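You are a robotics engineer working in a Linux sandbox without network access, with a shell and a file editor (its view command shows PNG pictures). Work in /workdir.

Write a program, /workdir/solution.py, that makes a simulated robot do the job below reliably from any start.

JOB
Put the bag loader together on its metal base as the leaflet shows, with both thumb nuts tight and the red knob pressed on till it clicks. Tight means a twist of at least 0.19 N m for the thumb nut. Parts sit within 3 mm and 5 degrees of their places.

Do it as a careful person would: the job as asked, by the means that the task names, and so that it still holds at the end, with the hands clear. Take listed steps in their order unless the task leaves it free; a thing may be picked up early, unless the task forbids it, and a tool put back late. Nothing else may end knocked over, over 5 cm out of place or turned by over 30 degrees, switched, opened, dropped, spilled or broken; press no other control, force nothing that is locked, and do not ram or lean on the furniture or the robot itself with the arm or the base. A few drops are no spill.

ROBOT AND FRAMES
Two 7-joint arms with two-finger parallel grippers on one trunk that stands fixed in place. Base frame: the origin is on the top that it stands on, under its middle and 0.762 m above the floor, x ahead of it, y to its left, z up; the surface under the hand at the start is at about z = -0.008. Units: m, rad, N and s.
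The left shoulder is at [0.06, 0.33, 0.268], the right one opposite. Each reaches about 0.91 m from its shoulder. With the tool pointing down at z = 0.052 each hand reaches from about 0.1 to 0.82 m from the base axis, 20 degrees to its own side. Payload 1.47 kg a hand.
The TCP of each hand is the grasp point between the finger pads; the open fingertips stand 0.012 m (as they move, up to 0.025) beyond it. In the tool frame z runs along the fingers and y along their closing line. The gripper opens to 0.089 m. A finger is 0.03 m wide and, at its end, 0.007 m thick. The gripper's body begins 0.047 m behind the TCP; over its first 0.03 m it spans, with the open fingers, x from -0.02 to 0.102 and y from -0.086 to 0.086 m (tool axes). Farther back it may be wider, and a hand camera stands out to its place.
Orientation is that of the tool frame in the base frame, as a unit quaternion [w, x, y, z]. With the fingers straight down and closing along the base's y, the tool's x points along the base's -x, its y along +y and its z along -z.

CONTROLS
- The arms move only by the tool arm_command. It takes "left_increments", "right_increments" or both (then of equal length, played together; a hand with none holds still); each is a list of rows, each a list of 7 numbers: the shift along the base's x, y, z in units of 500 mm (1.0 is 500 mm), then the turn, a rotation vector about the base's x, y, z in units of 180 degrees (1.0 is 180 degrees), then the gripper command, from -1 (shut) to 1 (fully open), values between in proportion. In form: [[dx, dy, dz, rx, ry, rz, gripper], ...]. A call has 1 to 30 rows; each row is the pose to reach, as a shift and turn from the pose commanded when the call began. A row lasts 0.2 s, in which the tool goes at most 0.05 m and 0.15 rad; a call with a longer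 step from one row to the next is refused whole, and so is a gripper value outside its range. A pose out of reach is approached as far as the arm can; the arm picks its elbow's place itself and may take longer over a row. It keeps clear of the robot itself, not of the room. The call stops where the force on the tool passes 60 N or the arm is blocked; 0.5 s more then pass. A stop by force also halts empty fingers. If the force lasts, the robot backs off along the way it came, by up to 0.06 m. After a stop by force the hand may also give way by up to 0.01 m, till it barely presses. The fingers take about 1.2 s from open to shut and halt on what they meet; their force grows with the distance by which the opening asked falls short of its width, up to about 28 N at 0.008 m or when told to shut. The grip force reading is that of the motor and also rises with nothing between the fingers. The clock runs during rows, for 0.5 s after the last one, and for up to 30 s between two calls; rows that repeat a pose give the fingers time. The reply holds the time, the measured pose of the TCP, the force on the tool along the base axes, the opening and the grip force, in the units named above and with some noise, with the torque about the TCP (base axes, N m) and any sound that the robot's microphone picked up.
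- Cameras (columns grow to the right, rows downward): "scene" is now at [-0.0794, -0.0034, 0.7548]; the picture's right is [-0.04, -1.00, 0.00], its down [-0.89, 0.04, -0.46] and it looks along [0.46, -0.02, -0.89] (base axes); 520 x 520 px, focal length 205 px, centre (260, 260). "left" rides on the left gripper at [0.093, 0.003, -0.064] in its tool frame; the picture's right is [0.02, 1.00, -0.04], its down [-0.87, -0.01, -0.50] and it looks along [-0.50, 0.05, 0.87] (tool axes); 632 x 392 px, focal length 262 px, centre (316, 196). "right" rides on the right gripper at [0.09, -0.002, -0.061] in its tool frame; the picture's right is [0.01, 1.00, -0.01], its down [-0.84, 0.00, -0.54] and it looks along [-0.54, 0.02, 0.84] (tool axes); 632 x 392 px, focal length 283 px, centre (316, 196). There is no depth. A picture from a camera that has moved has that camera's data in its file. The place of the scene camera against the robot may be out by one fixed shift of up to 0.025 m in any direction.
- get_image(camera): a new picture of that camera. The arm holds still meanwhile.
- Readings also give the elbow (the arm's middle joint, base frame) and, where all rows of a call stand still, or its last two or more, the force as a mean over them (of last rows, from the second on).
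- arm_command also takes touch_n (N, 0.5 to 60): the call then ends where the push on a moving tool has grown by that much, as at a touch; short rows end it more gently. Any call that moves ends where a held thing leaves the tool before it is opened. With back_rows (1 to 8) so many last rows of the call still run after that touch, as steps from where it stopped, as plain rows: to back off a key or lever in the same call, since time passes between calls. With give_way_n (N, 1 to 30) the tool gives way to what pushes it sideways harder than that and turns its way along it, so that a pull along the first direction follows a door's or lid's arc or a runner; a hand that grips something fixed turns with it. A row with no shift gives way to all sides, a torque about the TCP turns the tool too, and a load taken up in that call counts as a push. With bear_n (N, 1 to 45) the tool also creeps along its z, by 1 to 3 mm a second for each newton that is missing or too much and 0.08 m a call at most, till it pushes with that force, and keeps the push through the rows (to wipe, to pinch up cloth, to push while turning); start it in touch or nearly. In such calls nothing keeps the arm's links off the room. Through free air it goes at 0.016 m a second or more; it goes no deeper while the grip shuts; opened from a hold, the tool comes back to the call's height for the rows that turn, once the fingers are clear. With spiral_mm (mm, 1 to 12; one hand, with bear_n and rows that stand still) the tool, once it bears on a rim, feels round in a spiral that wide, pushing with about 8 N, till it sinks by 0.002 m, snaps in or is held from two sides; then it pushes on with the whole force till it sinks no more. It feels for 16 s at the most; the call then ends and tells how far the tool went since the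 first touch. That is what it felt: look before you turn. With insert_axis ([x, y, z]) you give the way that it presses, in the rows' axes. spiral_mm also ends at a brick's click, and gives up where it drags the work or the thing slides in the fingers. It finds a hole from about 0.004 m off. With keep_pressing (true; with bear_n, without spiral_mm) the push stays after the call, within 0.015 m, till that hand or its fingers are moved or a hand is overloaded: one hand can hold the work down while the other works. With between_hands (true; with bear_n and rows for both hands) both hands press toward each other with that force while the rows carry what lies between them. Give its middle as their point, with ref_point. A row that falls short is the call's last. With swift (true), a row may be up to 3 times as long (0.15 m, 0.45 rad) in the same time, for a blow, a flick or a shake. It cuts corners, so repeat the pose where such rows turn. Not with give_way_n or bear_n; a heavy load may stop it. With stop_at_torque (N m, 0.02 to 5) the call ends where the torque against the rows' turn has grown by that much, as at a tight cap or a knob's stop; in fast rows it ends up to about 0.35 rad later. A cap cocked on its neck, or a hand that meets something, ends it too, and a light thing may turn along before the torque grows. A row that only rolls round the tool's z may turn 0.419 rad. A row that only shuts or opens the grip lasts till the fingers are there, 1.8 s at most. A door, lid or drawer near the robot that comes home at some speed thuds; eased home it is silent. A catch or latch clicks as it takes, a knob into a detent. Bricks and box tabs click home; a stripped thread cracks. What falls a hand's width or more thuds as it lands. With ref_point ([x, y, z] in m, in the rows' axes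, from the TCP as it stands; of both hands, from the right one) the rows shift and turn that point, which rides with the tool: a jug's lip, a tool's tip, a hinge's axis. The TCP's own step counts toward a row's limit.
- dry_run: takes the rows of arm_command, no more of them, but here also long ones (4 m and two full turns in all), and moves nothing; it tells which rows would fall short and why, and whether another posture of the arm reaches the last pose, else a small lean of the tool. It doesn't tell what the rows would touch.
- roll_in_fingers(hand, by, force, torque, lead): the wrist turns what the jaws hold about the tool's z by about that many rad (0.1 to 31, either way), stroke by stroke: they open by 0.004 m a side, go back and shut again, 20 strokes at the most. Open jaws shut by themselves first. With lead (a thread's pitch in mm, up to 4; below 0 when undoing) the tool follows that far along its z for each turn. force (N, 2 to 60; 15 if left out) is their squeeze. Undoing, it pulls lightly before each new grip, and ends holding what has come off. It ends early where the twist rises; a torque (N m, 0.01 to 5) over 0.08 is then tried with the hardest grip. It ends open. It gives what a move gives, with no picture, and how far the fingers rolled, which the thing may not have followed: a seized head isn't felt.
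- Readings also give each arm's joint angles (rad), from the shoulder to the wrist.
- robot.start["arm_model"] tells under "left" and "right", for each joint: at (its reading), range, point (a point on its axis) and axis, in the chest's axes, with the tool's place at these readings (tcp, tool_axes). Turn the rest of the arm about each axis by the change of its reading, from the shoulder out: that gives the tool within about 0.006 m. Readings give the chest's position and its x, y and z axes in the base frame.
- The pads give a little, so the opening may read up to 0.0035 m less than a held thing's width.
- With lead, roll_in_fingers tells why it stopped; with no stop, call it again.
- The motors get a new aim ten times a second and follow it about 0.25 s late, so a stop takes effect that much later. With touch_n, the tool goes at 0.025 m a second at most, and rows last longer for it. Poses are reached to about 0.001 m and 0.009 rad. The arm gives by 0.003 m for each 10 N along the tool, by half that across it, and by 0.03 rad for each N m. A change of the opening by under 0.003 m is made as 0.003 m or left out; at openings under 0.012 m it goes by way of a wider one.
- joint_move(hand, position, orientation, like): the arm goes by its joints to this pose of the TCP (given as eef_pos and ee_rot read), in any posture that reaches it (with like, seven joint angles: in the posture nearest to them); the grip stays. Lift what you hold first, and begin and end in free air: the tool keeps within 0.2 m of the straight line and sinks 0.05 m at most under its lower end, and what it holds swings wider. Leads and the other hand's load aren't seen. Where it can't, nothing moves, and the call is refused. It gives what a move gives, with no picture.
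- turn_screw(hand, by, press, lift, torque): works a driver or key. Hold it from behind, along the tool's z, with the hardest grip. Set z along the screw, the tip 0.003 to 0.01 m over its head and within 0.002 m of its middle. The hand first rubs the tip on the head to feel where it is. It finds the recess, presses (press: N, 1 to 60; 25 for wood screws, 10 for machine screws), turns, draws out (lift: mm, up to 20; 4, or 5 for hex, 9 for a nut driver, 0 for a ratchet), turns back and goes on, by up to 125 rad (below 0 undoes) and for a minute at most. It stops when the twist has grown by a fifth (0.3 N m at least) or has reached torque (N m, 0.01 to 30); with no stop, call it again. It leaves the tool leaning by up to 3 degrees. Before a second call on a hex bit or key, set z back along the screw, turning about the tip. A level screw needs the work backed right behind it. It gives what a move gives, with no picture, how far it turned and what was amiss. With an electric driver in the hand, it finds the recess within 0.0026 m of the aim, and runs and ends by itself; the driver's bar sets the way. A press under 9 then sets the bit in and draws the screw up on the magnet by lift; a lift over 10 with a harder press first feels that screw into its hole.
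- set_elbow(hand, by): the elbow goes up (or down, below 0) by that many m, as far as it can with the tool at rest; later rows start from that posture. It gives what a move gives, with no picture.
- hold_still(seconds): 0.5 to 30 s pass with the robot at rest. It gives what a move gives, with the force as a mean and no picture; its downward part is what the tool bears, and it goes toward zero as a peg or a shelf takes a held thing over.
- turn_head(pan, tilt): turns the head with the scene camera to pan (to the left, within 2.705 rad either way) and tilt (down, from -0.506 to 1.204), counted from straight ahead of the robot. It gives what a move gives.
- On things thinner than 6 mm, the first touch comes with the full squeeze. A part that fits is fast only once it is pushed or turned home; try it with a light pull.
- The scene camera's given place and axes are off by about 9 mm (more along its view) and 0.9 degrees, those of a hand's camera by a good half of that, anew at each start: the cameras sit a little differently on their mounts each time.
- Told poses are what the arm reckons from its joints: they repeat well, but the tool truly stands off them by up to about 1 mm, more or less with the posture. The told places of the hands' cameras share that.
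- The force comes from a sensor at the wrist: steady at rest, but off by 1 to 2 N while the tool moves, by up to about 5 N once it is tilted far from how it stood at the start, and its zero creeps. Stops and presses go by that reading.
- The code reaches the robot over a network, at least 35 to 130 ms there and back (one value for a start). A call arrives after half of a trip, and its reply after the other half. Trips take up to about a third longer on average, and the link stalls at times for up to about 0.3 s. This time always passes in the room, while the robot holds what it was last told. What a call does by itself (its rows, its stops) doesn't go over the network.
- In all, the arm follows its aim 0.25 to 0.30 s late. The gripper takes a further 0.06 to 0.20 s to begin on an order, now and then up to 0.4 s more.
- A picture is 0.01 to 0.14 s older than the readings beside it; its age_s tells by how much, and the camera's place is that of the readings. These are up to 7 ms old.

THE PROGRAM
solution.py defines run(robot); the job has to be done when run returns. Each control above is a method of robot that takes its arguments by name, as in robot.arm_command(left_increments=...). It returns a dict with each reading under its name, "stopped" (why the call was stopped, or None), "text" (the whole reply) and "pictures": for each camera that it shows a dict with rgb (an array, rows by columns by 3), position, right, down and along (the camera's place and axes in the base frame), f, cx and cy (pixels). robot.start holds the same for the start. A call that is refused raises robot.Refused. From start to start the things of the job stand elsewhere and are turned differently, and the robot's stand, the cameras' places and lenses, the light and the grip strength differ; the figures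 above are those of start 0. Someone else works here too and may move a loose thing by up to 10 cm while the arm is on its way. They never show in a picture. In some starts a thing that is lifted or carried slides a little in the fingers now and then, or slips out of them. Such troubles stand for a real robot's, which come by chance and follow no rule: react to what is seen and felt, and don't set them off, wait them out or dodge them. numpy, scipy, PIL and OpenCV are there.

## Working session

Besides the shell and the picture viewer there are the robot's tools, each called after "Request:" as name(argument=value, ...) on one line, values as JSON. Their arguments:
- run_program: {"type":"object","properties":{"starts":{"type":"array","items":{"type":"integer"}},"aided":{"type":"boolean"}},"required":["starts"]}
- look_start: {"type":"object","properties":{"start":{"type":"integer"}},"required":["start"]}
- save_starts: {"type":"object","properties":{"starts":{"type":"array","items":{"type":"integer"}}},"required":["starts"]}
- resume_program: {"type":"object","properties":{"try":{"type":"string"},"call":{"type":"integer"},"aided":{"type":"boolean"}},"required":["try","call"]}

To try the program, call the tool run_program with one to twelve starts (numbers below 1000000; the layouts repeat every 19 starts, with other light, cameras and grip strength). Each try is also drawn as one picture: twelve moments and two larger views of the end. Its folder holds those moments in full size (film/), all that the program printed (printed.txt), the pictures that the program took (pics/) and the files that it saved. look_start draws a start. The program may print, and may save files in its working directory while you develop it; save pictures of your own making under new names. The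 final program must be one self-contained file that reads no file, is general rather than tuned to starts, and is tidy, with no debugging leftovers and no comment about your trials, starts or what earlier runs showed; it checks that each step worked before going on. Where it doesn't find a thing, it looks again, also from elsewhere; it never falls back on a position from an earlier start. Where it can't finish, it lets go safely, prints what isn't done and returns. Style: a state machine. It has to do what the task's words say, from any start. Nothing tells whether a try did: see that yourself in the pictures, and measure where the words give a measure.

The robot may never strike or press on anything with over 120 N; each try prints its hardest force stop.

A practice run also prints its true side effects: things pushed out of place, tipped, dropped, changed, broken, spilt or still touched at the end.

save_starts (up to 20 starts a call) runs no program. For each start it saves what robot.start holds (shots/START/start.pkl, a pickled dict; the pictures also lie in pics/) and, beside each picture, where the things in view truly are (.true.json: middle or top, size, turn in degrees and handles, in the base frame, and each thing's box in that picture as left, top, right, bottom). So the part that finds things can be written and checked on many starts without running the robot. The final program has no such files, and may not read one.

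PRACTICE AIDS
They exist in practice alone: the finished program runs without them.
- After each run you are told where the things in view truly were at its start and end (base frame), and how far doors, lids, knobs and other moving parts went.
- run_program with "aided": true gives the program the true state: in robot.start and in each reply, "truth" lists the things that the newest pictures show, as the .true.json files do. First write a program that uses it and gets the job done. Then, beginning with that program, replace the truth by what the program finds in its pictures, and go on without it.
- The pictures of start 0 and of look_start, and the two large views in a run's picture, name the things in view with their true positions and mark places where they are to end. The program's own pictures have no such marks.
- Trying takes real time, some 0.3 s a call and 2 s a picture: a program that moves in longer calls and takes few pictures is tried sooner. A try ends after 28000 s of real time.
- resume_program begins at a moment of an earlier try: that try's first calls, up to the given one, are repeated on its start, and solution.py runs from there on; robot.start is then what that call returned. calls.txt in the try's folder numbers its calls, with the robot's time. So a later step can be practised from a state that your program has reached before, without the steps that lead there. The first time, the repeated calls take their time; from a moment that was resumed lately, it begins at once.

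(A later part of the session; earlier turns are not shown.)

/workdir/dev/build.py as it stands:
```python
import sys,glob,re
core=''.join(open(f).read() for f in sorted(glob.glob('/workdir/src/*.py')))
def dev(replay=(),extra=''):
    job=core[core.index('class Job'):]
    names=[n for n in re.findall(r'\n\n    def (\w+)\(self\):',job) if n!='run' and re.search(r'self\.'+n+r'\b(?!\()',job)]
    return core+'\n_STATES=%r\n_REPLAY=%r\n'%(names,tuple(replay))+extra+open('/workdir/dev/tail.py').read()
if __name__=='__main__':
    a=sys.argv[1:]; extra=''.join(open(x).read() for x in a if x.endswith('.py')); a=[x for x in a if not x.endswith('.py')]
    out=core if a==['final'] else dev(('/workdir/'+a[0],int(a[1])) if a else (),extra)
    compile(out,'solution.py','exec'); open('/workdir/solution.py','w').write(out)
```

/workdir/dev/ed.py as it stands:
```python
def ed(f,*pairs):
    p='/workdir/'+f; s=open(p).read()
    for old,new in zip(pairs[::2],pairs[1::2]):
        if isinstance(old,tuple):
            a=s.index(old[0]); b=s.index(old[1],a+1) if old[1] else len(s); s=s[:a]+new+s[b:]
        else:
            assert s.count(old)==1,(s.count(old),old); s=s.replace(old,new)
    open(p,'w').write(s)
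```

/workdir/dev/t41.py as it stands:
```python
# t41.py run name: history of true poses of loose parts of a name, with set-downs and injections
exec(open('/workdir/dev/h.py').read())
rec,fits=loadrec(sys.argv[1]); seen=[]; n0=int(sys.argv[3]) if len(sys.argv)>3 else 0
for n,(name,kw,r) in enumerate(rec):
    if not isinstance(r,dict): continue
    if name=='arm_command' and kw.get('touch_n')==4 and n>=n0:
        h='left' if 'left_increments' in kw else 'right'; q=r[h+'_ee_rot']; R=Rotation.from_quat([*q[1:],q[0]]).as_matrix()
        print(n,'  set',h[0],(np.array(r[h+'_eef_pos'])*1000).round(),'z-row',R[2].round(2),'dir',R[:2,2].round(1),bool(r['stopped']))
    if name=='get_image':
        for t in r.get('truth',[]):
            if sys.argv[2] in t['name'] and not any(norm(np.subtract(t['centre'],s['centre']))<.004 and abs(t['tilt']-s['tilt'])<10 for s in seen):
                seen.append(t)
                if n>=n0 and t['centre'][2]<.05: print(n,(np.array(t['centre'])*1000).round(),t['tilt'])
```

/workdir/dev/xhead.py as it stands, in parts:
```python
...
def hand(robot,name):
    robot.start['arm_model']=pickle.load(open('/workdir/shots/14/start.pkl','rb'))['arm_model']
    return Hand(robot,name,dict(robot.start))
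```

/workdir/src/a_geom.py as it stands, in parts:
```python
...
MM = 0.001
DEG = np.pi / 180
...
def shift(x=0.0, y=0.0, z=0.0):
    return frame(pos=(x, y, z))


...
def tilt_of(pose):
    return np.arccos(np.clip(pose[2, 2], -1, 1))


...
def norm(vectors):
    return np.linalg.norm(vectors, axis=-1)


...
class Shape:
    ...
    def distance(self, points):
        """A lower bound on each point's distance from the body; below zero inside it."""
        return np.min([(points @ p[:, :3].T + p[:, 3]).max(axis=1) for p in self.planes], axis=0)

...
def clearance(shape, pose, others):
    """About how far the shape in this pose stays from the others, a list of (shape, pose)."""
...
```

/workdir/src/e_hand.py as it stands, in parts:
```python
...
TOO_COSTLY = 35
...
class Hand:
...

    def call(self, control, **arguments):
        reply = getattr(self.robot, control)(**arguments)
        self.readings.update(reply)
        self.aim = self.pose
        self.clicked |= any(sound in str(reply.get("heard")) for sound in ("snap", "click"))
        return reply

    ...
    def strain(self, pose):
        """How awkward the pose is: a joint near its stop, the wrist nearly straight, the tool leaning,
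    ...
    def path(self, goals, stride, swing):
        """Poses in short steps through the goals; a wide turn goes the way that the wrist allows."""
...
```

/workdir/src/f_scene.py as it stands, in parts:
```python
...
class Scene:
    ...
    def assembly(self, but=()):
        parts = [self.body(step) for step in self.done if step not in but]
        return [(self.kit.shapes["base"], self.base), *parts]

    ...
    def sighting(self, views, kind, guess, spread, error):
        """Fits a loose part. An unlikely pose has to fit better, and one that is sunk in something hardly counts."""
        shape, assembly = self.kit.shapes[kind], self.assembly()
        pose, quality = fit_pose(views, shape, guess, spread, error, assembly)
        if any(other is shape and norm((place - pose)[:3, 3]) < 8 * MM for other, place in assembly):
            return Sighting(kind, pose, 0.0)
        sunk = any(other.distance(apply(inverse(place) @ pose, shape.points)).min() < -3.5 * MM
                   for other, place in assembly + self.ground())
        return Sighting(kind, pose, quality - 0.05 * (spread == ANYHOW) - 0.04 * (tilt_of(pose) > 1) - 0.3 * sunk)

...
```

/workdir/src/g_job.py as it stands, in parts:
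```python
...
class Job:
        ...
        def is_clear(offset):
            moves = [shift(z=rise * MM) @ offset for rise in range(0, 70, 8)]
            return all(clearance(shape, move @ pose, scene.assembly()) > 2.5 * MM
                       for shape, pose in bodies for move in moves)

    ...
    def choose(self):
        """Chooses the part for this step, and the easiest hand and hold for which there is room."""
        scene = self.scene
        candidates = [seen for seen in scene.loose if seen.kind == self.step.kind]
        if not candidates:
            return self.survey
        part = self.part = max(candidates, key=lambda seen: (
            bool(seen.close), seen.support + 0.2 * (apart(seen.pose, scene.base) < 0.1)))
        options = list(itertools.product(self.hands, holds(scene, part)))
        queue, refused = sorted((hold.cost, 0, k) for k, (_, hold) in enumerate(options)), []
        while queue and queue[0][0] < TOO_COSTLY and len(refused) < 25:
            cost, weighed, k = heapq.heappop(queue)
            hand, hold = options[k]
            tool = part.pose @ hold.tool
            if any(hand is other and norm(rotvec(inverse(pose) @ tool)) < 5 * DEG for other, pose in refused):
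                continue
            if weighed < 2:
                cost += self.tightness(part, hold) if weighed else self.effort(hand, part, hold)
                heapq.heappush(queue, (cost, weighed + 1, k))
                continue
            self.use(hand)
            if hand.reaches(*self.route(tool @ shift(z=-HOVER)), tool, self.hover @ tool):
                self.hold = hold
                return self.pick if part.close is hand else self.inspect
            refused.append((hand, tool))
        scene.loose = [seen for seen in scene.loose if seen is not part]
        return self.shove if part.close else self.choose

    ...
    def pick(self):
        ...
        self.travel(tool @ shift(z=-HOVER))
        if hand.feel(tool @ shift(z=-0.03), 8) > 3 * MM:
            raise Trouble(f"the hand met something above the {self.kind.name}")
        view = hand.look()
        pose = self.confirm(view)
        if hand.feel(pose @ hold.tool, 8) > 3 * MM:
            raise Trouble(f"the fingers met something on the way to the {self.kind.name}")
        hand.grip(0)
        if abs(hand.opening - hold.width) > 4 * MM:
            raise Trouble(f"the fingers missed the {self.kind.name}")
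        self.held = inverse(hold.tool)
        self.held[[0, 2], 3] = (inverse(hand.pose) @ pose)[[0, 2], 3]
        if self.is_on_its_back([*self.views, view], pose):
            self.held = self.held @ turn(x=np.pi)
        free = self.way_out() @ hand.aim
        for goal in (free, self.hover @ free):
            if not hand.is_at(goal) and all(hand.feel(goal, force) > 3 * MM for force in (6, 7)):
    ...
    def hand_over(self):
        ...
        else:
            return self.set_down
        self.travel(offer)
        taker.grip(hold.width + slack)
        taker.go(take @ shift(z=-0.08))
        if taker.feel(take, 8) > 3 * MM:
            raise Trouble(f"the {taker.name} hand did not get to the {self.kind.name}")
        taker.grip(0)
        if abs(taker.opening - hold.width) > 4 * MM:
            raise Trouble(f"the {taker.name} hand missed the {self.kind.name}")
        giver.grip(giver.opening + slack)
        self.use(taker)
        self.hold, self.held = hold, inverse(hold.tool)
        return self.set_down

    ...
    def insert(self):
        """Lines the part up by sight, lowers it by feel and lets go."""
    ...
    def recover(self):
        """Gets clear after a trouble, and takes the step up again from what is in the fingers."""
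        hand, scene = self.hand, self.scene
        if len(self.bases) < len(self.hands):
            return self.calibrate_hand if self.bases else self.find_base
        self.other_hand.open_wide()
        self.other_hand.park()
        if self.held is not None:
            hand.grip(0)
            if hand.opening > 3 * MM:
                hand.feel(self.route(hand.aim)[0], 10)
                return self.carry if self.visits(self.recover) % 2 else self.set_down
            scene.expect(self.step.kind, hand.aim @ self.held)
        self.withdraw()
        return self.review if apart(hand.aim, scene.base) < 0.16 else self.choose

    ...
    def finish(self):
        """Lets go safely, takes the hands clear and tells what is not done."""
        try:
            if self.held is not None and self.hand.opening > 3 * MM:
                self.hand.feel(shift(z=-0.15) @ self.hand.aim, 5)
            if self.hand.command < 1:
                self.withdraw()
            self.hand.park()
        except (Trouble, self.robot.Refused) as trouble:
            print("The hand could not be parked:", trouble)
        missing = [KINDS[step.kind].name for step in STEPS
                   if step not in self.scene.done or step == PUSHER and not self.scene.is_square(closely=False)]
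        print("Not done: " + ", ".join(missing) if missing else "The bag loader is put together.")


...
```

```bash
cd /workdir && for s in 56 59 63 64; do echo -- $s; python3 dev/t41.py 033_start$s nut 400; done; grep -E "^[0-9]+ .*held thing" runs/033_start{56,63,64}/log.txt | cut -c1-130; echo; grep -B4 "plate is stuck" runs/033_start{56,58}/log.txt | cut -c18-230
```

```text
-- 56
583 [223. -93.  10.] 180
617 [ 221. -181.   10.] 180
647   set l [300.  93.  27.] z-row [ 0.91 -0.   -0.42] dir [-0.3 -0.9] True
657 [293.  69.  16.] 90
683 [278.  62.  10.] 180
734   set l [291. 126.  27.] z-row [ 0.91  0.   -0.42] dir [-0.3 -0.9] True
744 [281.  95.  10.] 180
763   set l [301.  94.  28.] z-row [ 0.91  0.   -0.42] dir [-0.3 -0.9] True
773 [306.  66.  16.] 90
796 [311.  60.  16.] 90
822   set l [291. 124.  27.] z-row [ 0.91  0.   -0.42] dir [-0.3 -0.9] True
834 [285. 110.  10.] 0
-- 59
461 [243. 145.  17.] 180
496   set r [194.  -2.  34.] z-row [ 0.91 -0.   -0.42] dir [-0.9  0.1] True
508 [175.  -3.  25.] 113
527   set r [185. -16.  45.] z-row [ 0.02 -0.9  -0.43] dir [-0.5  0.8] True
538 [158.  31.  17.] 180
556   set r [194.  -2.  32.] z-row [ 0.91 -0.   -0.42] dir [-0.9  0.1] True
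567 [176.  -3.  22.] 90
597   set r [194. -38.  70.] z-row [-0.81 -0.   -0.59] dir [ 0.5 -0.7] False
607 [202. -50.  17.] 0
773   set r [292. -79.  39.] z-row [ 0.61  0.   -0.79] dir [ 0.5 -0.3] True
-- 63
505 [171. -11.  42.] 180
534   set r [238. 183.  30.] z-row [ 0.91 -0.   -0.42] dir [-0.5  0.8] True
545 [227. 203.  18.] 90
563   set r [291. 178.  30.] z-row [ 0.9   0.   -0.43] dir [0.9 0.3] True
582 [309. 182.  12.] 0
834   set r [298. 180.  35.] z-row [ 0.61 -0.   -0.79] dir [0.6 0.2] True
-- 64
444 [ 202. -236.   15.] 180
462   set r [ 305. -231.   31.] z-row [ 0.91 -0.   -0.42] dir [-0.5  0.8] True
473 [ 290. -210.   20.] 90
518 [ 273. -225.   20.] 90
538   set r [324. 191.  36.] z-row [ 0.67 -0.   -0.75] dir [-0.4  0.6] True
556 [318. 200.  15.] 0
runs/033_start56/log.txt:238 t387  r n4 d[ 0.  0. 71.]  p [342.3  98.  102. ] F [0.2, 0.3, -0.1] w12.3 g1 q7 -0.3 stopped in row 4
runs/033_start56/log.txt:608 t1196 joint_move l   p [ 250.5 -165.   106.6] F [2.4, 0.7, -0.9] w0.0 g22 q7 -1.9 stopped (left hand)
runs/033_start56/log.txt:672 t1317 joint_move l   p [286.6  96.8  98.2] F [-0.4, 0.5, -1.5] w0.0 g23 q7 -1.3 stopped (left hand): 
runs/033_start56/log.txt:698 t1372  l n4 d[ 0.   0.  63.2]  p [278.7  62.9 112.5] F [0.4, -0.1, -0.1] w0.0 g10 q7 1.0 stopped in r
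runs/033_start56/log.txt:787 t1548  l n4 d[ 0.   0.  62.7]  p [306.1  67.1 113.7] F [0.3, -0.1, -0.1] w0.0 g10 q7 -1.0 stopped in 
runs/033_start56/log.txt:848 t1642  l n4 d[ 0.   0.  63.2]  p [285.7 110.5 109.4] F [0.4, -0.2, -0.1] w0.0 g10 q7 -0.3 stopped in 
runs/033_start63/log.txt:369 t543  l n4 d[ 0.  0. 57.]  p [245.5 115.5 104.6] F [-0.2, 0.2, 0.1] w0.0 g11 q7 0.8 stopped in row 4 
runs/033_start63/log.txt:779 t1489 joint_move l   p [187.4 -67.4 115.6] F [1.6, 2.7, -1.9] w0.0 g22 q7 -0.1 stopped (left hand): t
runs/033_start64/log.txt:425 t809  l n4 d[ 0.   0.  73.5]  p [ 204.4 -264.8  122.4] F [0.6, 0.4, 0.4] w0.0 g11 q7 -0.2 stopped in 
runs/033_start64/log.txt:508 t965  r n4 d[ 0.   0.  64.4]  p [ 288.4 -206.5  118.1] F [0.0, 0.0, 0.5] w0.0 g10 q7 -1.1 stopped in 
runs/033_start64/log.txt:691 t1399  r n4 d[ 0.  0. 62.]  p [ 321.2 -134.9  114.4] F [-0.1, -0.1, 0.3] w0.0 g9 q7 -1.0 stopped in r

log.txt-126 t193  r n11 d[ -8.   -1.7 -28.8] {'touch_n': 8} p [368.9 -53.   41.2] F [0.2, 0.7, -0.2] w64.8 g0 q7 0.3 
log.txt-127 t194  r n2 d[0. 0. 0.]  p [369.1 -52.9  41.3] F [0.5, 0.5, -0.3] w52.5 g27 q7 0.3 
log.txt-128 t196  r n18 d[50.  0.  2.] {'touch_n': 6} p [384.6 -51.1  42.2] F [1.0, 4.0, -0.6] w52.5 g28 q7 0.3 stopped in row 8 (right hand): the force on the tool changed by as much as was asked; the commanded p
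log.txt-129 t198  r n13 d[34.3  0.   1.4] {'touch_n': 7} p [394.3 -49.2  43.2] F [0.5, 1.1, -1.2] w52.5 g27 q7 0.3 stopped in row 6 (right hand): the force on the tool changed by as much as was asked; the commande
log.txt:>> Trouble: the nose plate is stuck

log.txt-125 t187  r n11 d[ -7.1  -1.2 -28.7] {'touch_n': 8} p [442.7   6.8  40.7] F [-0.3, 0.5, 0.0] w68.9 g0 q7 0.0 
log.txt-126 t188  r n2 d[0. 0. 0.]  p [442.8   6.8  40.9] F [-0.3, 0.7, -0.2] w57.2 g28 q7 0.0 
log.txt-127 t190  r n18 d[50.  0.  2.] {'touch_n': 6} p [452.2  10.8  40.5] F [0.1, 0.4, 0.1] w57.2 g27 q7 0.0 stopped in row 6 (right hand): the force on the tool changed by as much as was asked; the commanded po
log.txt-128 t192  r n15 d[40.6  0.   1.6] {'touch_n': 7} p [459.   12.9  40.8] F [-1.0, 2.8, -0.2] w57.2 g27 q7 0.0 stopped in row 6 (right hand): the force on the tool changed by as much as was asked; the command
log.txt:>> Trouble: the nose plate is stuck

log.txt-156 t243  l n11 d[ -6.2  -1.1 -29.3] {'touch_n': 8} p [429.5  -4.4  44.8] F [-0.7, 0.3, -0.2] w68.4 g0 q7 -2.1 
log.txt-157 t244  l n2 d[0. 0. 0.]  p [429.8  -4.4  44.9] F [-0.5, 0.2, 0.1] w57.2 g28 q7 -2.1 
log.txt-158 t246  l n12 d[30.  0.  2.] {'touch_n': 6} p [436.9  -2.   44.2] F [-1.6, 3.4, 0.2] w57.2 g28 q7 -2.1 stopped in row 6 (left hand): the force on the tool changed by as much as was asked; the commanded p
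log.txt-159 t248  l n9 d[22.8  0.   1.5] {'touch_n': 7} p [440.   -1.   43.9] F [-0.6, 0.1, -0.1] w57.2 g27 q7 -2.1 stopped in row 5 (left hand): the force on the tool changed by as much as was asked; the commande
log.txt:>> Trouble: the nose plate is stuck
```

```bash
cd /workdir && sed -n 1,330p src/g_job.py
```

```text
# ---------------------------------------------------------------- choosing a hold

# tool: the TCP's pose in the part's frame; width: the part's, between the jaws; opening: the jaws', on the way in.
Hold = collections.namedtuple("Hold", "cost tool width opening")


def holds(scene, seen):
    """All ways to take the part as it lies, whether or not there is room for them."""
    kit = scene.kit
    kind, shape = KINDS[seen.kind], kit.shapes[seen.kind]
    up = seen.pose[2, :3]
    upright = up[2] > np.cos(32 * DEG)
    if kind.symmetry <= 2:
        closings = np.vstack([np.eye(3), -np.eye(3)])
    elif abs(up[2]) > np.cos(32 * DEG):
        along_base = ring(1, 0, sides=4) @ (inverse(scene.base) @ seen.pose)[:3, :3]
        closings = [*ring(1, 0, sides=kind.symmetry), *unit(along_base * (1, 1, 0))]
    else:
        closings = [*unit(np.cross([UP, -UP], up)), UP, -UP]
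    narrowest = np.ptp(shape.pieces[0][:, 1])
    grips = sorted({side * along for along in kind.grips for side in (1, -1)})
    for closing in closings:
        spans = np.vstack(shape.pieces) @ closing
        width = np.ptp(spans)
        if width > 70 * MM or abs(closing @ up) > 0.72 or abs(spans.min() + spans.max()) > 2 * MM:
            continue
        outermost = abs(shape.points @ closing)
        flanks = shape.points[outermost > outermost.max() - 0.3 * MM]
        inward = -UP if upright else unit(closing * (closing @ up) - up)
        axes = np.c_[np.cross(closing, inward), closing, inward]
        for along, lean, rise in itertools.product(grips, (0, 18, -18, 35, -30), (0, 1.2, 3, 6)):
            tool = (frame(axes, (along * axes[:, 0] + rise * up) * MM) @ turn(y=lean * DEG)
                    @ shift(z=kind.bite * kit.mm[2] - pad_end(width)))
            overlap, skew = pad_overlap(apply(inverse(tool), flanks), width) / MM, np.pi - tilt_of(tool)
            cost = (kind.grips.index(abs(along)) + rise / 3 + max(0, 4 - overlap)
                    + 4 * skew + 4 * (skew > 5 * DEG) + 5 * abs(closing[2]) + (width > 1.007 * narrowest))
            if not upright:
                # A lean toward the part's top, with the camera on that side, helps to stand it up again.
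                cost += 8 * (skew - tilt_of(seen.pose)) + 6 * (tool[2, 0] < -0.1)
            if overlap > 1.6:
                yield Hold(cost, tool, width, width + 12 * MM)
                yield Hold(cost + 1.25, tool, width, width + 7 * MM)


def pad_overlap(flanks, width):
    """How far the pads reach over most of the upper edge of a part's flanks, given as points in the tool frame."""
    depths = pad_end(width) - flanks[abs(flanks[:, 0]) < 14 * MM, 2]
    return np.percentile(depths, 75) if len(depths) > 5 else 0.0


def gripper_at(tool, opening, width=None):
    """The gripper as (shape, pose), with its fingers as deep as they come in closing on that width."""
    return gripper_shape(round(opening / MM)), tool @ shift(z=pad_end(opening if width is None else width))


# ---------------------------------------------------------------- the job

# Places from which a hand surveys: mm to its own side of the board's middle, mm toward the leaflet, facing.
STATIONS = [(130, 80, 180), (150, 0, 90), (60, 20, 0), (220, 40, 230), (40, -20, 150)]
HOVER = 0.075
NUT_TORQUES = (0.28,) * 10 + (0.24, 0.21)
PRESS_LIMIT = 52
# How often a state may come up within one step of the leaflet.
MOST_VISITS = {"recover": 20, "survey": 16, "inspect": 36, "shove": 8, "pick": 20, "check": 12,
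               "screw": 3, "press": 3, "square": 5}


class Job:
    """The state machine. Each state is a method that gives the next one; a Trouble leads to recover.

    At the start:   find_base -> calibrate_hand -> survey, for each hand
    For each part:  choose -> inspect -> choose -> pick -> carry -> insert -> check (-> screw or press -> check)
    Hemmed in:      shove -> review -> choose
    Held askew:     (hand_over ->) set_down -> choose
    Pusher shifted: square -> review
    After trouble:  recover -> review -> choose
    At the end:     finish
    """

    def __init__(self, robot):
        self.robot = robot
        readings = dict(robot.start)
        self.hands = [Hand(robot, name, readings) for name in ("left", "right")]
        self.hand = self.hands[0]
        self.scene = Scene([(0, 0), *(hand.shoulder for hand in self.hands)])
        self.step = STEPS[0]
        self.bases = {}
        self.part = self.hold = self.held = self.seat = None
        self.views, self.tried = [], []
        self.fastened = set()
        self.counts = collections.Counter()

    def run(self):
        state = self.find_base
        while state:
            self.counts[self.step, state] += 1
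            if self.visits(state) > MOST_VISITS.get(state.__name__, np.inf):
                state = self.finish
            try:
                state = state()
            except (Trouble, self.robot.Refused) as trouble:
                print("Trouble:", trouble)
                state = self.recover

    # ------------------------------------------------------------ helpers

    @property
    def kind(self):
        return KINDS[self.step.kind]

    @property
    def shape(self):
        return self.scene.kit.shapes[self.step.kind]

    @property
    def hover(self):
        """The lift that takes the part clear of its seat."""
        return shift(z=self.kind.entry * self.scene.kit.mm[2] + 4 * MM)

    @property
    def other_hand(self):
        return next(hand for hand in self.hands if hand is not self.hand)

    def visits(self, state):
        return self.counts[self.step, state]

    def use(self, hand):
        """Changes hands. The two arms reckon the same place differently, by up to a millimetre."""
        if hand is not self.hand:
            self.hand.park()
            if hand in self.bases and self.hand in self.bases:
                self.scene.base = self.bases[hand] @ inverse(self.bases[self.hand]) @ self.scene.base
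            self.hand = hand

    def route(self, goal):
        """Up, across and down: high enough for gripper and load to clear the work and the leaflet."""
        def bodies(tool):
            load = [] if self.held is None else [(self.shape, tool @ self.held)]
            return [gripper_at(tool, FULL_OPENING, 20 * MM), *load]

        start = self.hand.aim
        top = max(shape.extent(pose)[1] for shape, pose in self.scene.assembly() + self.scene.parts()) + 12 * MM
        top += max(tool[2, 3] - shape.extent(pose)[0] for tool in (start, goal) for shape, pose in bodies(tool))
        top += 0.02 * (self.held is None)
        for height in top + np.array([0, 0.04, 0.08, 0.14]):
            way = [raised(start, height), raised(goal, height)]
            across = [tool for tool in self.hand.path(way, 0.1, 0.4) if tool[2, 3] > height - MM]
            if all(clearance(*body, self.scene.leaflet()) > 5 * MM for tool in across for body in bodies(tool)):
                break
        return [*way, goal]

    def travel(self, goal):
        self.hand.go(*self.route(goal), stride=0.035 if self.held is None else 0.025)

    def withdraw(self):
        """Lets go, if the fingers hold anything, and lifts the hand clear."""
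        hand = self.hand
        if hand.command < -0.99 and hand.opening > 2 * MM:
            hand.grip(hand.opening + 8 * MM)
        self.held = None
        back = hand.aim @ shift(z=-0.02)
        ways = [[back, self.route(back)[1]], *([shift(x=x) @ self.route(hand.aim)[1]] for x in (0, 0.04, 0.1))]
        hand.go(*next((way for way in ways if hand.reaches(*way)), ways[0]), stride=0.015, exactly=False)

    def look_twice(self, hover):
        """Two views of what lies under this pose, from the side and from the pose itself, with open fingers."""
        hand, views = self.hand, []
        hand.open_wide()
        hover = self.route(hover)[1]
        sign = 1 if hand.wrist_turn(hover) > 0 else -1
        asides = [hover @ turn(z=sign * angle * DEG) for angle in (60, -60, 30, -30)]
        asides += [hover @ shift(0, y, -0.02) for y in (0.05, -0.05)]
        aside = next((pose for pose in asides if hand.reaches(*self.route(pose)[:2], hover)), shift(z=0.05) @ hover)
        for pose in (self.route(aside)[1], hover):
            self.travel(pose)
            views.append(hand.look())
        return views

    def look_over(self, pose):
        """Two views of a place on the base."""
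        hand = self.hand
        hovers = [tool_pose(pose[:3, 3] + 0.085 * UP, heading_and_lean(hand.aim)[0] + change) for change in (0, 1, -1)]
        return self.look_twice(min(hovers, key=lambda hover: round(hand.strain(hover) / 3)))

    def seats(self):
        """The part's seat on the base, in each turn that is as good. The knob goes where the pusher is."""
        seat = self.scene.kit.seat(self.step)
        if self.step == KNOB:
            seat[:2, 3] = self.scene.done[PUSHER][:2, 3]
        return [seat @ turn(z=2 * np.pi * k / self.kind.symmetry) for k in range(self.kind.symmetry)]

    def sits(self, step, pose):
        """Whether a part is in its place; pusher and knob may stand farther off, as they can be slid."""
        slack, twist = {"nut": (3.5, 0), "pusher": (18, 12), "knob": (20, 0)}.get(step.kind, (2.5, 3))
        proud = 0 if step in self.fastened else 1.2 * KINDS[step.kind].proud * MM
        return self.scene.sits(step, pose, slack * MM, twist * DEG, proud)

    def has_room(self, seat, held, width, margin=0.0):
        """Whether a part held like this can go into the seat, with the hand fairly upright and room to let go."""
        tool = shift(z=3 * MM) @ self.scene.base @ seat @ inverse(held)
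        return (tilt_of(held) > 155 * DEG
                and clearance(*gripper_at(tool, width + 8 * MM, width), self.scene.assembly()) > margin)

    def effort(self, hand, part, hold):
        """The extra cost of a hold that strains the arm, needs another hand or look, or has failed before."""
        tool, seats = part.pose @ hold.tool, self.seats()
        placing = min(hand.strain(self.scene.base @ seat @ hold.tool) for seat in seats) if len(seats) <= 2 else 0
        change = 0.5 * norm(rotvec(inverse(hand.aim) @ tool)) if hand is part.close else 2 * bool(part.close)
        failures = sum(is_near(tool, old, 5 * MM, 15 * DEG) for old in self.tried)
        return hand.strain(tool) + 0.5 * placing + 0.3 * (hand is not self.hand) + change + failures ** 2

    def tightness(self, part, hold):
        """The extra cost of a hold that has little room or no view of the part, or that needs a change of grip."""
        tool, others = part.pose @ hold.tool, self.scene.obstacles(but=part)

        def room(back):
            return clearance(*gripper_at(tool @ shift(z=-back * MM), hold.opening, hold.width), others) / MM

        margin = min(room(6), room(20), room(40)) if room(0) > -1 else 0
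        if margin < 0.7:
            return np.inf if part.close else 8
        direct = any(self.has_room(seat, inverse(hold.tool), hold.width, MM) for seat in self.seats())
        blind = self.scene.hides(apply(tool, (0.09, 0, -0.09)), part.pose[:3, 3])
        return 3 * (margin < 4) + 1.5 * (room(0) < 0) + 6 * (not direct) + 8 * blind

    def confirm(self, view):
        """The chosen part's pose, refined by one more view, which has to show it still there."""
        pose, cover = self.part.pose, self.scene.assembly()
        for spread, error, enough in (STILL, 2 * MM, FAINT_FIT), (SEATED, 6 * MM, GOOD_FIT):
            if fit_pose([view], self.shape, pose, spread, error, cover)[1] > enough:
                return fit_pose([*self.views, view], self.shape, pose, spread, error / 2, cover)[0]
        raise Trouble(f"the {self.kind.name} has moved")

    def is_on_its_back(self, views, pose):
        """Whether a rail or bar shows its plain face. One that was not handled yet has to show it beyond doubt."""
        doubt = 0.027 if self.visits(self.pick) > 1 else 0.012
        return tilt_of(pose) < 0.6 and countersink_contrast(views, self.scene.kit, self.step.kind, pose) < doubt

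    def way_out(self):
        """The least level shift after which the hand can raise its load without catching under the assembly."""
        tool, scene = self.hand.aim, self.scene
        bodies = [(self.shape, tool @ self.held), gripper_at(tool, self.hand.opening)]
        offsets = [shift(), *(shift(*point) for far in (8, 16, 30, 50) for point in ring(far * MM, 2 * MM, sides=12))]

        def is_clear(offset):
            moves = [shift(z=rise * MM) @ offset for rise in range(0, 70, 8)]
            return all(clearance(shape, move @ pose, scene.assembly()) > 2.5 * MM
                       for shape, pose in bodies for move in moves)

        is_low = bodies[0][1][2, 3] < scene.base[2, 3]
        return next(filter(is_clear, offsets if is_low else []), shift())

    def ways_into_the_open(self):
        """The level shifts after which the jaws would get round the chosen part, the shortest first."""
        scene, part = self.scene, self.part
        easy = sorted(holds(scene, part), key=lambda hold: hold.cost)[:64]

        def helps(way):
            moved = part._replace(pose=shift(*way) @ part.pose)
            places = [shift(*t * way + 4 * MM * UP) @ part.pose for t in (0.5, 1)]
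            tools = (moved.pose @ hold.tool for hold in easy if self.tightness(moved, hold) < np.inf)
            return (all(clearance(self.shape, place, scene.obstacles()) > -MM for place in places)
                    and any(hand.strain(tool) < 10 for tool in tools for hand in self.hands))

        ways = [scene.base[:3, :3] @ way for far in (18, 35, 55) for way in ring(far * MM, 0, sides=12)]
        return [*filter(helps, ways), 0.03 * unit((part.pose - scene.base)[:3, 3] * (1, 1, 0))]

    def strokes(self, way, from_behind):
        """Where the shut fingertips may set in to push the part this way, or to draw it by its top.

        Gives each as (cost, hand, tool).
        """
        scene, part = self.scene, self.part
        top = np.r_[part.pose[:2, 3], self.shape.extent(part.pose)[1] + fingertips(0)]
        for heading, aside in itertools.product(range(0, 360, 30), [0] if from_behind else [0, 13, -13]):
            tool = tool_pose(top - 5 * MM * from_behind * UP, yaw_of(scene.base) + heading * DEG) @ shift(x=aside * MM)
            while from_behind and clearance(*gripper_at(tool, 0), [(self.shape, part.pose)]) < 2 * MM:
                tool = shift(*-3 * MM * unit(way)) @ tool
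            room = min(clearance(*gripper_at(shift(*t * way) @ tool, 0), scene.obstacles()) for t in (0, 0.5, 1))
            for hand in self.hands:
                cost = hand.strain(tool) + (room < 4 * MM) + 100 * apart(tool, part.pose) if room > MM else np.inf
                yield cost, hand, tool

    def measure_load(self, error):
        """Sees how the part sits in the fingers. Gives the view, or None if the part cannot go in like this."""
        if abs(self.hand.opening - self.hold.width) > 4 * MM:
            raise Trouble(f"the {self.kind.name} has left the fingers")
        view, cover = self.hand.look(), self.scene.assembly()
        pose, quality = fit_pose([view], self.shape, view.tool @ self.held, HELD, error, cover, view.tool)
        slid, better = fit_pose([view], self.shape, pose, SLID, 12 * MM, cover, view.tool)
        if better > quality + 0.06:
            pose, quality = slid, better
        self.held = inverse(view.tool) @ pose
        return view if quality > FAINT_FIT and self.has_room(self.seat, self.held, self.hand.opening) else None

    def lower(self, goal):
        """Lowers the load by feel, searching for the posts if it stands on them. Tells whether it got home."""
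        hand, deep = self.hand, 4 * MM
        allowed = deep + self.kind.proud * self.scene.kit.mm[2] + 2.7 * MM
        if any(hand.feel(shift(z=-deep) @ goal, force, 2 * MM) < allowed for force in (5, 8)):
            return True
        if self.step == PUSHER:
            return False
        hand.play([hand.aim] * 2, bear_n=5, spiral_mm=3, insert_axis=[0, 0, -1])
        return hand.feel(shift(z=goal[2, 3] - deep - hand.aim[2, 3]) @ hand.aim, 8, 2 * MM) < allowed

    def go_on(self, views):
        """Takes up the first step that the views do not show done."""
        scene = self.scene
        for step in [step for step in scene.done if step not in self.fastened]:
            (shape, pose), cover = scene.body(step), scene.assembly(but=[step])
            if step == PUSHER:
                guesses = [shift(*along * MM * scene.base[:3, 0]) @ pose for along in (0, -5, 5, 11)]
                pose, quality = scene.measure(views, shape, guesses, cover)
                scene.slide(pose)
            else:
                quality = fit_pose(views, shape, pose, STILL, 2.5 * MM, cover)[1]
            if quality < FAINT_FIT - 0.03 or not self.sits(step, pose):
                del scene.done[step]
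                scene.expect(step.kind, pose)
        if {self.step, PUSHER} <= set(scene.done) and not scene.is_square(closely=self.visits(self.square) < 3):
            return self.square
        self.step = next((step for step in STEPS if step not in scene.done), None)
        return self.choose if self.step else self.finish

    # ------------------------------------------------------------ states: finding things

    def find_base(self):
```

```bash
cd /workdir && grep -n "opening > \|opening - " src/*.py | cut -c1-170; cat > /tmp/e11.py <<'EOF'
import sys; sys.path.insert(0,'/workdir/dev')
from ed import ed
ed('src/e_hand.py','''    def call(self, control''','''    def is_holding(self, width=None):
        """Whether the jaws have shut on something, and on something of this width if one is given."""
        return self.command == -1 and self.opening > MM and (width is None or abs(self.opening - width) < 4 * MM)

    def call(self, control''')
ed('src/g_job.py',
'''    for closing in closings:
''','''    rises = (0, 1.2, 3, 6) if upright else (0, 1.2, 3, 6, 13, 19)
    for closing in closings:
''','(0, 18, -18, 35, -30), (0, 1.2, 3, 6)):','(0, 18, -18, 35, -30), rises):',
'(along * axes[:, 0] + rise * up) * MM','(along * axes[:, 0] - rise * inward) * MM',
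'+ rise / 3 +','+ min(rise / 3, 2.5) +',
'cost += 8 * (skew - tilt_of(seen.pose))','cost += 8 * min(0, skew - tilt_of(seen.pose))',
'''        if hand.command < -0.99 and hand.opening > 2 * MM:
''','''        if hand.is_holding():
''',
'''        placing = min(hand.strain(self.scene.base @ seat @ hold.tool) for seat in seats) if len(seats) <= 2 else 0
''','''        placing = 0
        if len(seats) <= 2 and tilt_of(hold.tool) > FROM_ABOVE:
            placing = min(hand.strain(self.scene.base @ seat @ hold.tool) for seat in seats)
''','tilt_of(held) > 155 * DEG','tilt_of(held) > FROM_ABOVE','HOVER = 0.075\n','HOVER = 0.075\nFROM_ABOVE = 155 * DEG\n',
('''        def is_clear(offset):''','''        is_low = '''),'''        def is_clear(offset):
            needs = [(offset, -1.5 * MM), *((shift(z=rise * MM) @ offset, 2.5 * MM) for rise in range(8, 70, 8))]
            return all(clearance(shape, move @ pose, scene.assembly()) > room
                       for shape, pose in bodies for move, room in needs)

''',
'if abs(self.hand.opening - self.hold.width) > 4 * MM:','if not self.hand.is_holding(self.hold.width):',
'if abs(hand.opening - hold.width) > 4 * MM:','if not hand.is_holding(hold.width):',
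'if abs(taker.opening - hold.width) > 4 * MM:','if not taker.is_holding(hold.width):',
'            if hand.opening > 3 * MM:','            if hand.is_holding():',
'self.held is not None and self.hand.opening > 3 * MM:','self.held is not None and self.hand.is_holding():',
'while queue and queue[0][0] < TOO_COSTLY and len(refused) < 25:','while queue and len(refused) < 25:',
'''                heapq.heappush(queue, (cost, weighed + 1, k))
''','''                if cost - hold.cost < TOO_COSTLY:
                    heapq.heappush(queue, (cost, weighed + 1, k))
''')
ed('src/f_scene.py','''        if any(other is shape and norm((place - pose)[:3, 3]) < 8 * MM for other, place in assembly):
''','''        is_fitted = any(other is shape and norm((place - pose)[:3, 3]) < 8 * MM for other, place in assembly)
        is_arm_mount = shape.colour == "black" and self.columns.distance(pose[None, :3, 3])[0] < 0.05
        if is_fitted or is_arm_mount:
''')
EOF
python3 /tmp/e11.py; python3 dev/lint.py; python3 dev/build.py; sed -n '136,146p' runs/033_start71/calls.txt | cut -c1-120; grep -A6 INJECT runs/033_start71/log.txt | cut -c1-120
```

```text
src/g_job.py:160:        if hand.command < -0.99 and hand.opening > 2 * MM:
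src/g_job.py:288:        if abs(self.hand.opening - self.hold.width) > 4 * MM:
src/g_job.py:474:        if abs(hand.opening - hold.width) > 4 * MM:
src/g_job.py:533:        if abs(taker.opening - hold.width) > 4 * MM:
src/g_job.py:681:            if hand.opening > 3 * MM:
src/g_job.py:699:            if self.held is not None and self.hand.opening > 3 * MM:
136 212.2 s arm_command
137 213.3 s arm_command
138 215.3 s arm_command
139 217.8 s arm_command
140 218.9 s arm_command
141 219.1 s dry_run
142 220.4 s arm_command
143 224.8 s arm_command
144 226.8 s joint_move
145 228.1 s joint_move
146 229.4 s joint_move
>> INJECT plate [-21.  57.  52.]
>> Trouble: inj
== recover 0 cpu 44
139 t218  r n2 d[0. 0. 0.]  p [ 300.1 -420.   260.1] F [0.2, 0.2, 0.2] w88.8 g0 q7 -0.9 
140 t219  l n2 d[0. 0. 0.]  p [339.1 -79.4 108.3] F [0.0, -0.7, 0.0] w0.0 g22 q7 -0.7 
141 dry l ok
142 t220  l n3 d[ 0.  0. 20.]  p [338.5 -79.  127.9] F [0.2, -0.5, 0.0] w0.0 g22 q7 -0.7 
```

Request:
resume_program(try="033_start71", call=143, aided=true)

```text
start 71: the program ran to its end; ended at 739 s after 237 calls; force stops 0; side effects: none; picture: runs/034_start71/film.png
truly, at the start (base frame, m): nose plate middle [0.409, -0.066, 0.013], turned -104.0 degrees; guide rail middle [0.189, 0.034, 0.009], turned -99.0 degrees; guide rail middle [0.356, 0.152, 0.009], turned -9.0 degrees; bridge bar middle [0.267, -0.193, 0.011], turned 96.0 degrees; pusher block middle [0.317, 0.057, 0.015], turned 92.0 degrees; thumb nut middle [0.268, -0.344, 0.0], turned -118.0 degrees; thumb nut middle [0.38, -0.2, 0.008], turned -136.0 degrees; pusher knob middle [0.26, -0.236, 0.012], turned -178.0 degrees; bag loader leaflet middle [0.574, -0.057, 0.104], turned -91.0 degrees; loader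 base middle [0.284, -0.083, 0.031], turned -91.0 degrees; bag loader kitting board middle [0.312, -0.065, 0.002], turned -91.0 degrees
truly, at the end (base frame, m): nose plate middle [0.338, -0.061, 0.024], turned -93.0 degrees; guide rail middle [0.189, 0.034, 0.009], turned -99.0 degrees; guide rail middle [0.356, 0.152, 0.009], turned -9.0 degrees; bridge bar middle [0.267, -0.193, 0.011], turned 96.0 degrees; pusher block middle [0.317, 0.057, 0.015], turned 92.0 degrees; thumb nut middle [0.268, -0.344, 0.0], turned -118.0 degrees; thumb nut middle [0.38, -0.2, 0.008], turned -136.0 degrees; pusher knob middle [0.26, -0.236, 0.012], turned -178.0 degrees; loader base middle [0.284, -0.083, 0.031], turned -91.0 degrees; bag loader kitting board middle [0.312, -0.065, 0.002], turned -91.0 degrees
Not done: nose plate, guide rail, guide rail, bridge bar, thumb nut, thumb nut, pusher block, red knob
```

```bash
cd /workdir && ls && ls runs | tail -10 && wc -l src/*.py && tail -60 runs/034_start71/log.txt
```

```text
dev
old
pics
runs
shots
solution.py
src
start0
view
032_start52
032_start54
032_start55
033_start56
033_start58
033_start59
033_start63
033_start64
033_start71
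034_start71
  178 src/a_geom.py
  115 src/b_kit.py
  198 src/c_fit.py
  146 src/d_find.py
  246 src/e_hand.py
  164 src/f_scene.py
  717 src/g_job.py
 1764 total
   see nut q0.81 [ 266.3 -345.2   -0.8] yaw -1.9 tilt 0.0; q0.80 [ 378.3 -199.7    7.3] yaw -0.1 tilt 0.0
   see pusher q0.66 [318.2  63.7  -2.5] yaw 1.5 tilt 0.0
   see knob q0.58 [ 258.6 -236.1   11.8] yaw 0.4 tilt 0.0
== choose 0 cpu 203
199 dry r ok
== inspect 0 cpu 205
200 dry r ok
201 t652 joint_move r   p [ 382.4 -103.1  192.4] F [0.1, 0.1, 0.4] w88.5 g0 q7 -1.1 
202 t654 joint_move r   p [461.2 -82.8 137.9] F [0.1, 0.2, 0.6] w88.5 g0 q7 0.4 
203 t656  r n2 d[0. 0. 0.]  p [461.  -83.  137.9] F [0.1, 0.2, 0.7] w88.5 g0 q7 0.4 
204 img right
205 t658 joint_move r   p [461.1 -83.3 137.8] F [0.0, 0.0, 0.5] w88.5 g0 q7 -0.7 
206 t659  r n2 d[0. 0. 0.]  p [461.  -83.2 137.9] F [0.0, 0.1, 0.6] w88.5 g0 q7 -0.7 
207 img right
   see plate q0.68 [337.3 -60.5  24. ] yaw -92.9 tilt 57.3; q0.41 [505.9 -79.1  67.8] yaw 89.3 tilt 10.8
   see nut q0.84 [ 379.5 -199.7    7.2] yaw 2.1 tilt 0.0
== choose 0 cpu 218
208 dry r ok
== inspect 0 cpu 226
209 dry r ok
210 t682  r n2 d[0.  0.  6.5]  p [460.8 -83.3 144.1] F [-0.1, 0.1, 0.5] w88.5 g0 q7 -0.7 
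211 t684 joint_move r   p [374.5 -63.9 144.7] F [0.0, 0.3, 0.7] w88.5 g0 q7 0.3 
212 t686 joint_move r   p [287.8 -45.2 145.1] F [0.3, 0.0, 0.5] w88.5 g0 q7 1.3 
213 t687  r n2 d[0. 0. 0.]  p [288.1 -45.2 145. ] F [0.4, 0.0, 0.5] w88.5 g0 q7 1.3 
214 img right
215 t689 joint_move r   p [288.2 -45.1 145.4] F [0.5, 0.0, 0.7] w88.5 g0 q7 0.2 
216 t690  r n2 d[ 0.  0. -0.]  p [288.1 -45.1 145.4] F [0.4, 0.1, 0.6] w88.5 g0 q7 0.3 
217 img right
   see bar q0.85 [ 266.9 -193.5   10.8] yaw 6.1 tilt 0.1
   see nut q0.79 [ 380.2 -200.3    7.1] yaw -1.4 tilt 0.0; q0.52 [ 303.2 -188.9    7.3] yaw -0.9 tilt 0.0
== choose 0 cpu 238
== survey 0 cpu 238
218 t703  r n3 d[-19.9  13.4  32. ]  p [267.6 -31.3 177.3] F [0.4, 0.2, 0.5] w88.5 g0 q7 0.2 
219 t705 joint_move r   p [ 275.7 -128.9  197.4] F [0.1, 0.0, 0.6] w88.5 g0 q7 -0.2 
220 t707 joint_move r   p [ 284.1 -225.   218.6] F [0.1, 0.2, 0.5] w88.5 g0 q7 -0.6 
221 t708 joint_move r   p [ 291.5 -322.   238.8] F [0.1, 0.1, 0.2] w88.5 g0 q7 -0.6 
222 t710 joint_move r   p [ 300.2 -419.6  259.9] F [0.3, 0.1, 0.5] w88.5 g0 q7 -0.9 
223 t711  r n2 d[0. 0. 0.]  p [ 300.5 -420.2  259.8] F [-0.1, 0.1, 0.2] w88.5 g0 q7 -0.9 
224 dry l ok
225 t713 joint_move l   p [301.  313.8 256.4] F [0.2, -0.4, -0.3] w88.8 g0 q7 -1.1 
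226 t714 joint_move l   p [302.2 207.7 253.7] F [-0.1, -0.5, -0.2] w88.8 g0 q7 -1.5 
227 t716 joint_move l   p [303.1 102.1 249.8] F [0.0, -0.6, -0.5] w88.8 g0 q7 -1.8 
228 t718 joint_move l   p [304.   -2.6 246.4] F [0.4, -0.6, -0.3] w88.8 g0 q7 -2.2 
229 t719  l n2 d[0. 0. 0.]  p [304.   -2.6 246.2] F [0.1, -0.8, -0.3] w88.8 g0 q7 -2.2 
230 img left
   see rail q0.74 [355.1 153.4   7.8] yaw 171.1 tilt 0.0; q0.72 [186.4  34.4   7.8] yaw 81.4 tilt 0.0
   see bar q0.69 [ 265.3 -193.1   10.6] yaw 6.1 tilt 0.0
   see nut q0.73 [ 378.  -199.5    6.9] yaw 7.5 tilt 0.0; q0.46 [ 229.  -196.9    6.9] yaw 4.2 tilt 0.0; q0.43 [ 301.9 -188.9    6.9] yaw -0.1 tilt 0.0
   see pusher q0.67 [319.3  60.1  -2.9] yaw 1.8 tilt 0.0
   see knob q0.63 [ 258.3 -236.2   11.4] yaw -0.3 tilt 0.0
== choose 0 cpu 249
== finish 0 cpu 249
231 t732  l n3 d[ 0.  0. 40.]  p [303.8  -3.1 286.3] F [0.4, -0.7, -0.4] w88.8 g0 q7 -2.2 
232 t734 joint_move l   p [303.6 102.9 280. ] F [0.2, -0.7, -0.2] w88.8 g0 q7 -1.8 
233 t735 joint_move l   p [302.2 208.4 272.8] F [0.1, -0.6, -0.3] w88.8 g0 q7 -1.5 
234 t736 joint_move l   p [301.6 314.6 266.5] F [0.2, -1.1, -0.4] w88.8 g0 q7 -1.1 
235 t738 joint_move l   p [299.9 420.7 260. ] F [0.3, -0.9, -0.4] w88.8 g0 q7 -0.9 
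236 t739  l n2 d[0. 0. 0.]  p [299.8 419.9 260.1] F [-0.1, -1.0, 0.1] w88.8 g0 q7 -0.9 
>> Not done: nose plate, guide rail, guide rail, bridge bar, thumb nut, thumb nut, pusher block, red knob
>> JUDGE 54![ 1. 54. -5.]!a58 179![-115. -134.  -26.]!a8 133![-115.  -60.  -26.]!a8 148![143. -15. -36.]!a7 168![148.  61. -49.] 206![148. 135. -49.] 172![-167.   31.  -30.]!a3 138![127. -21. -50.]
```

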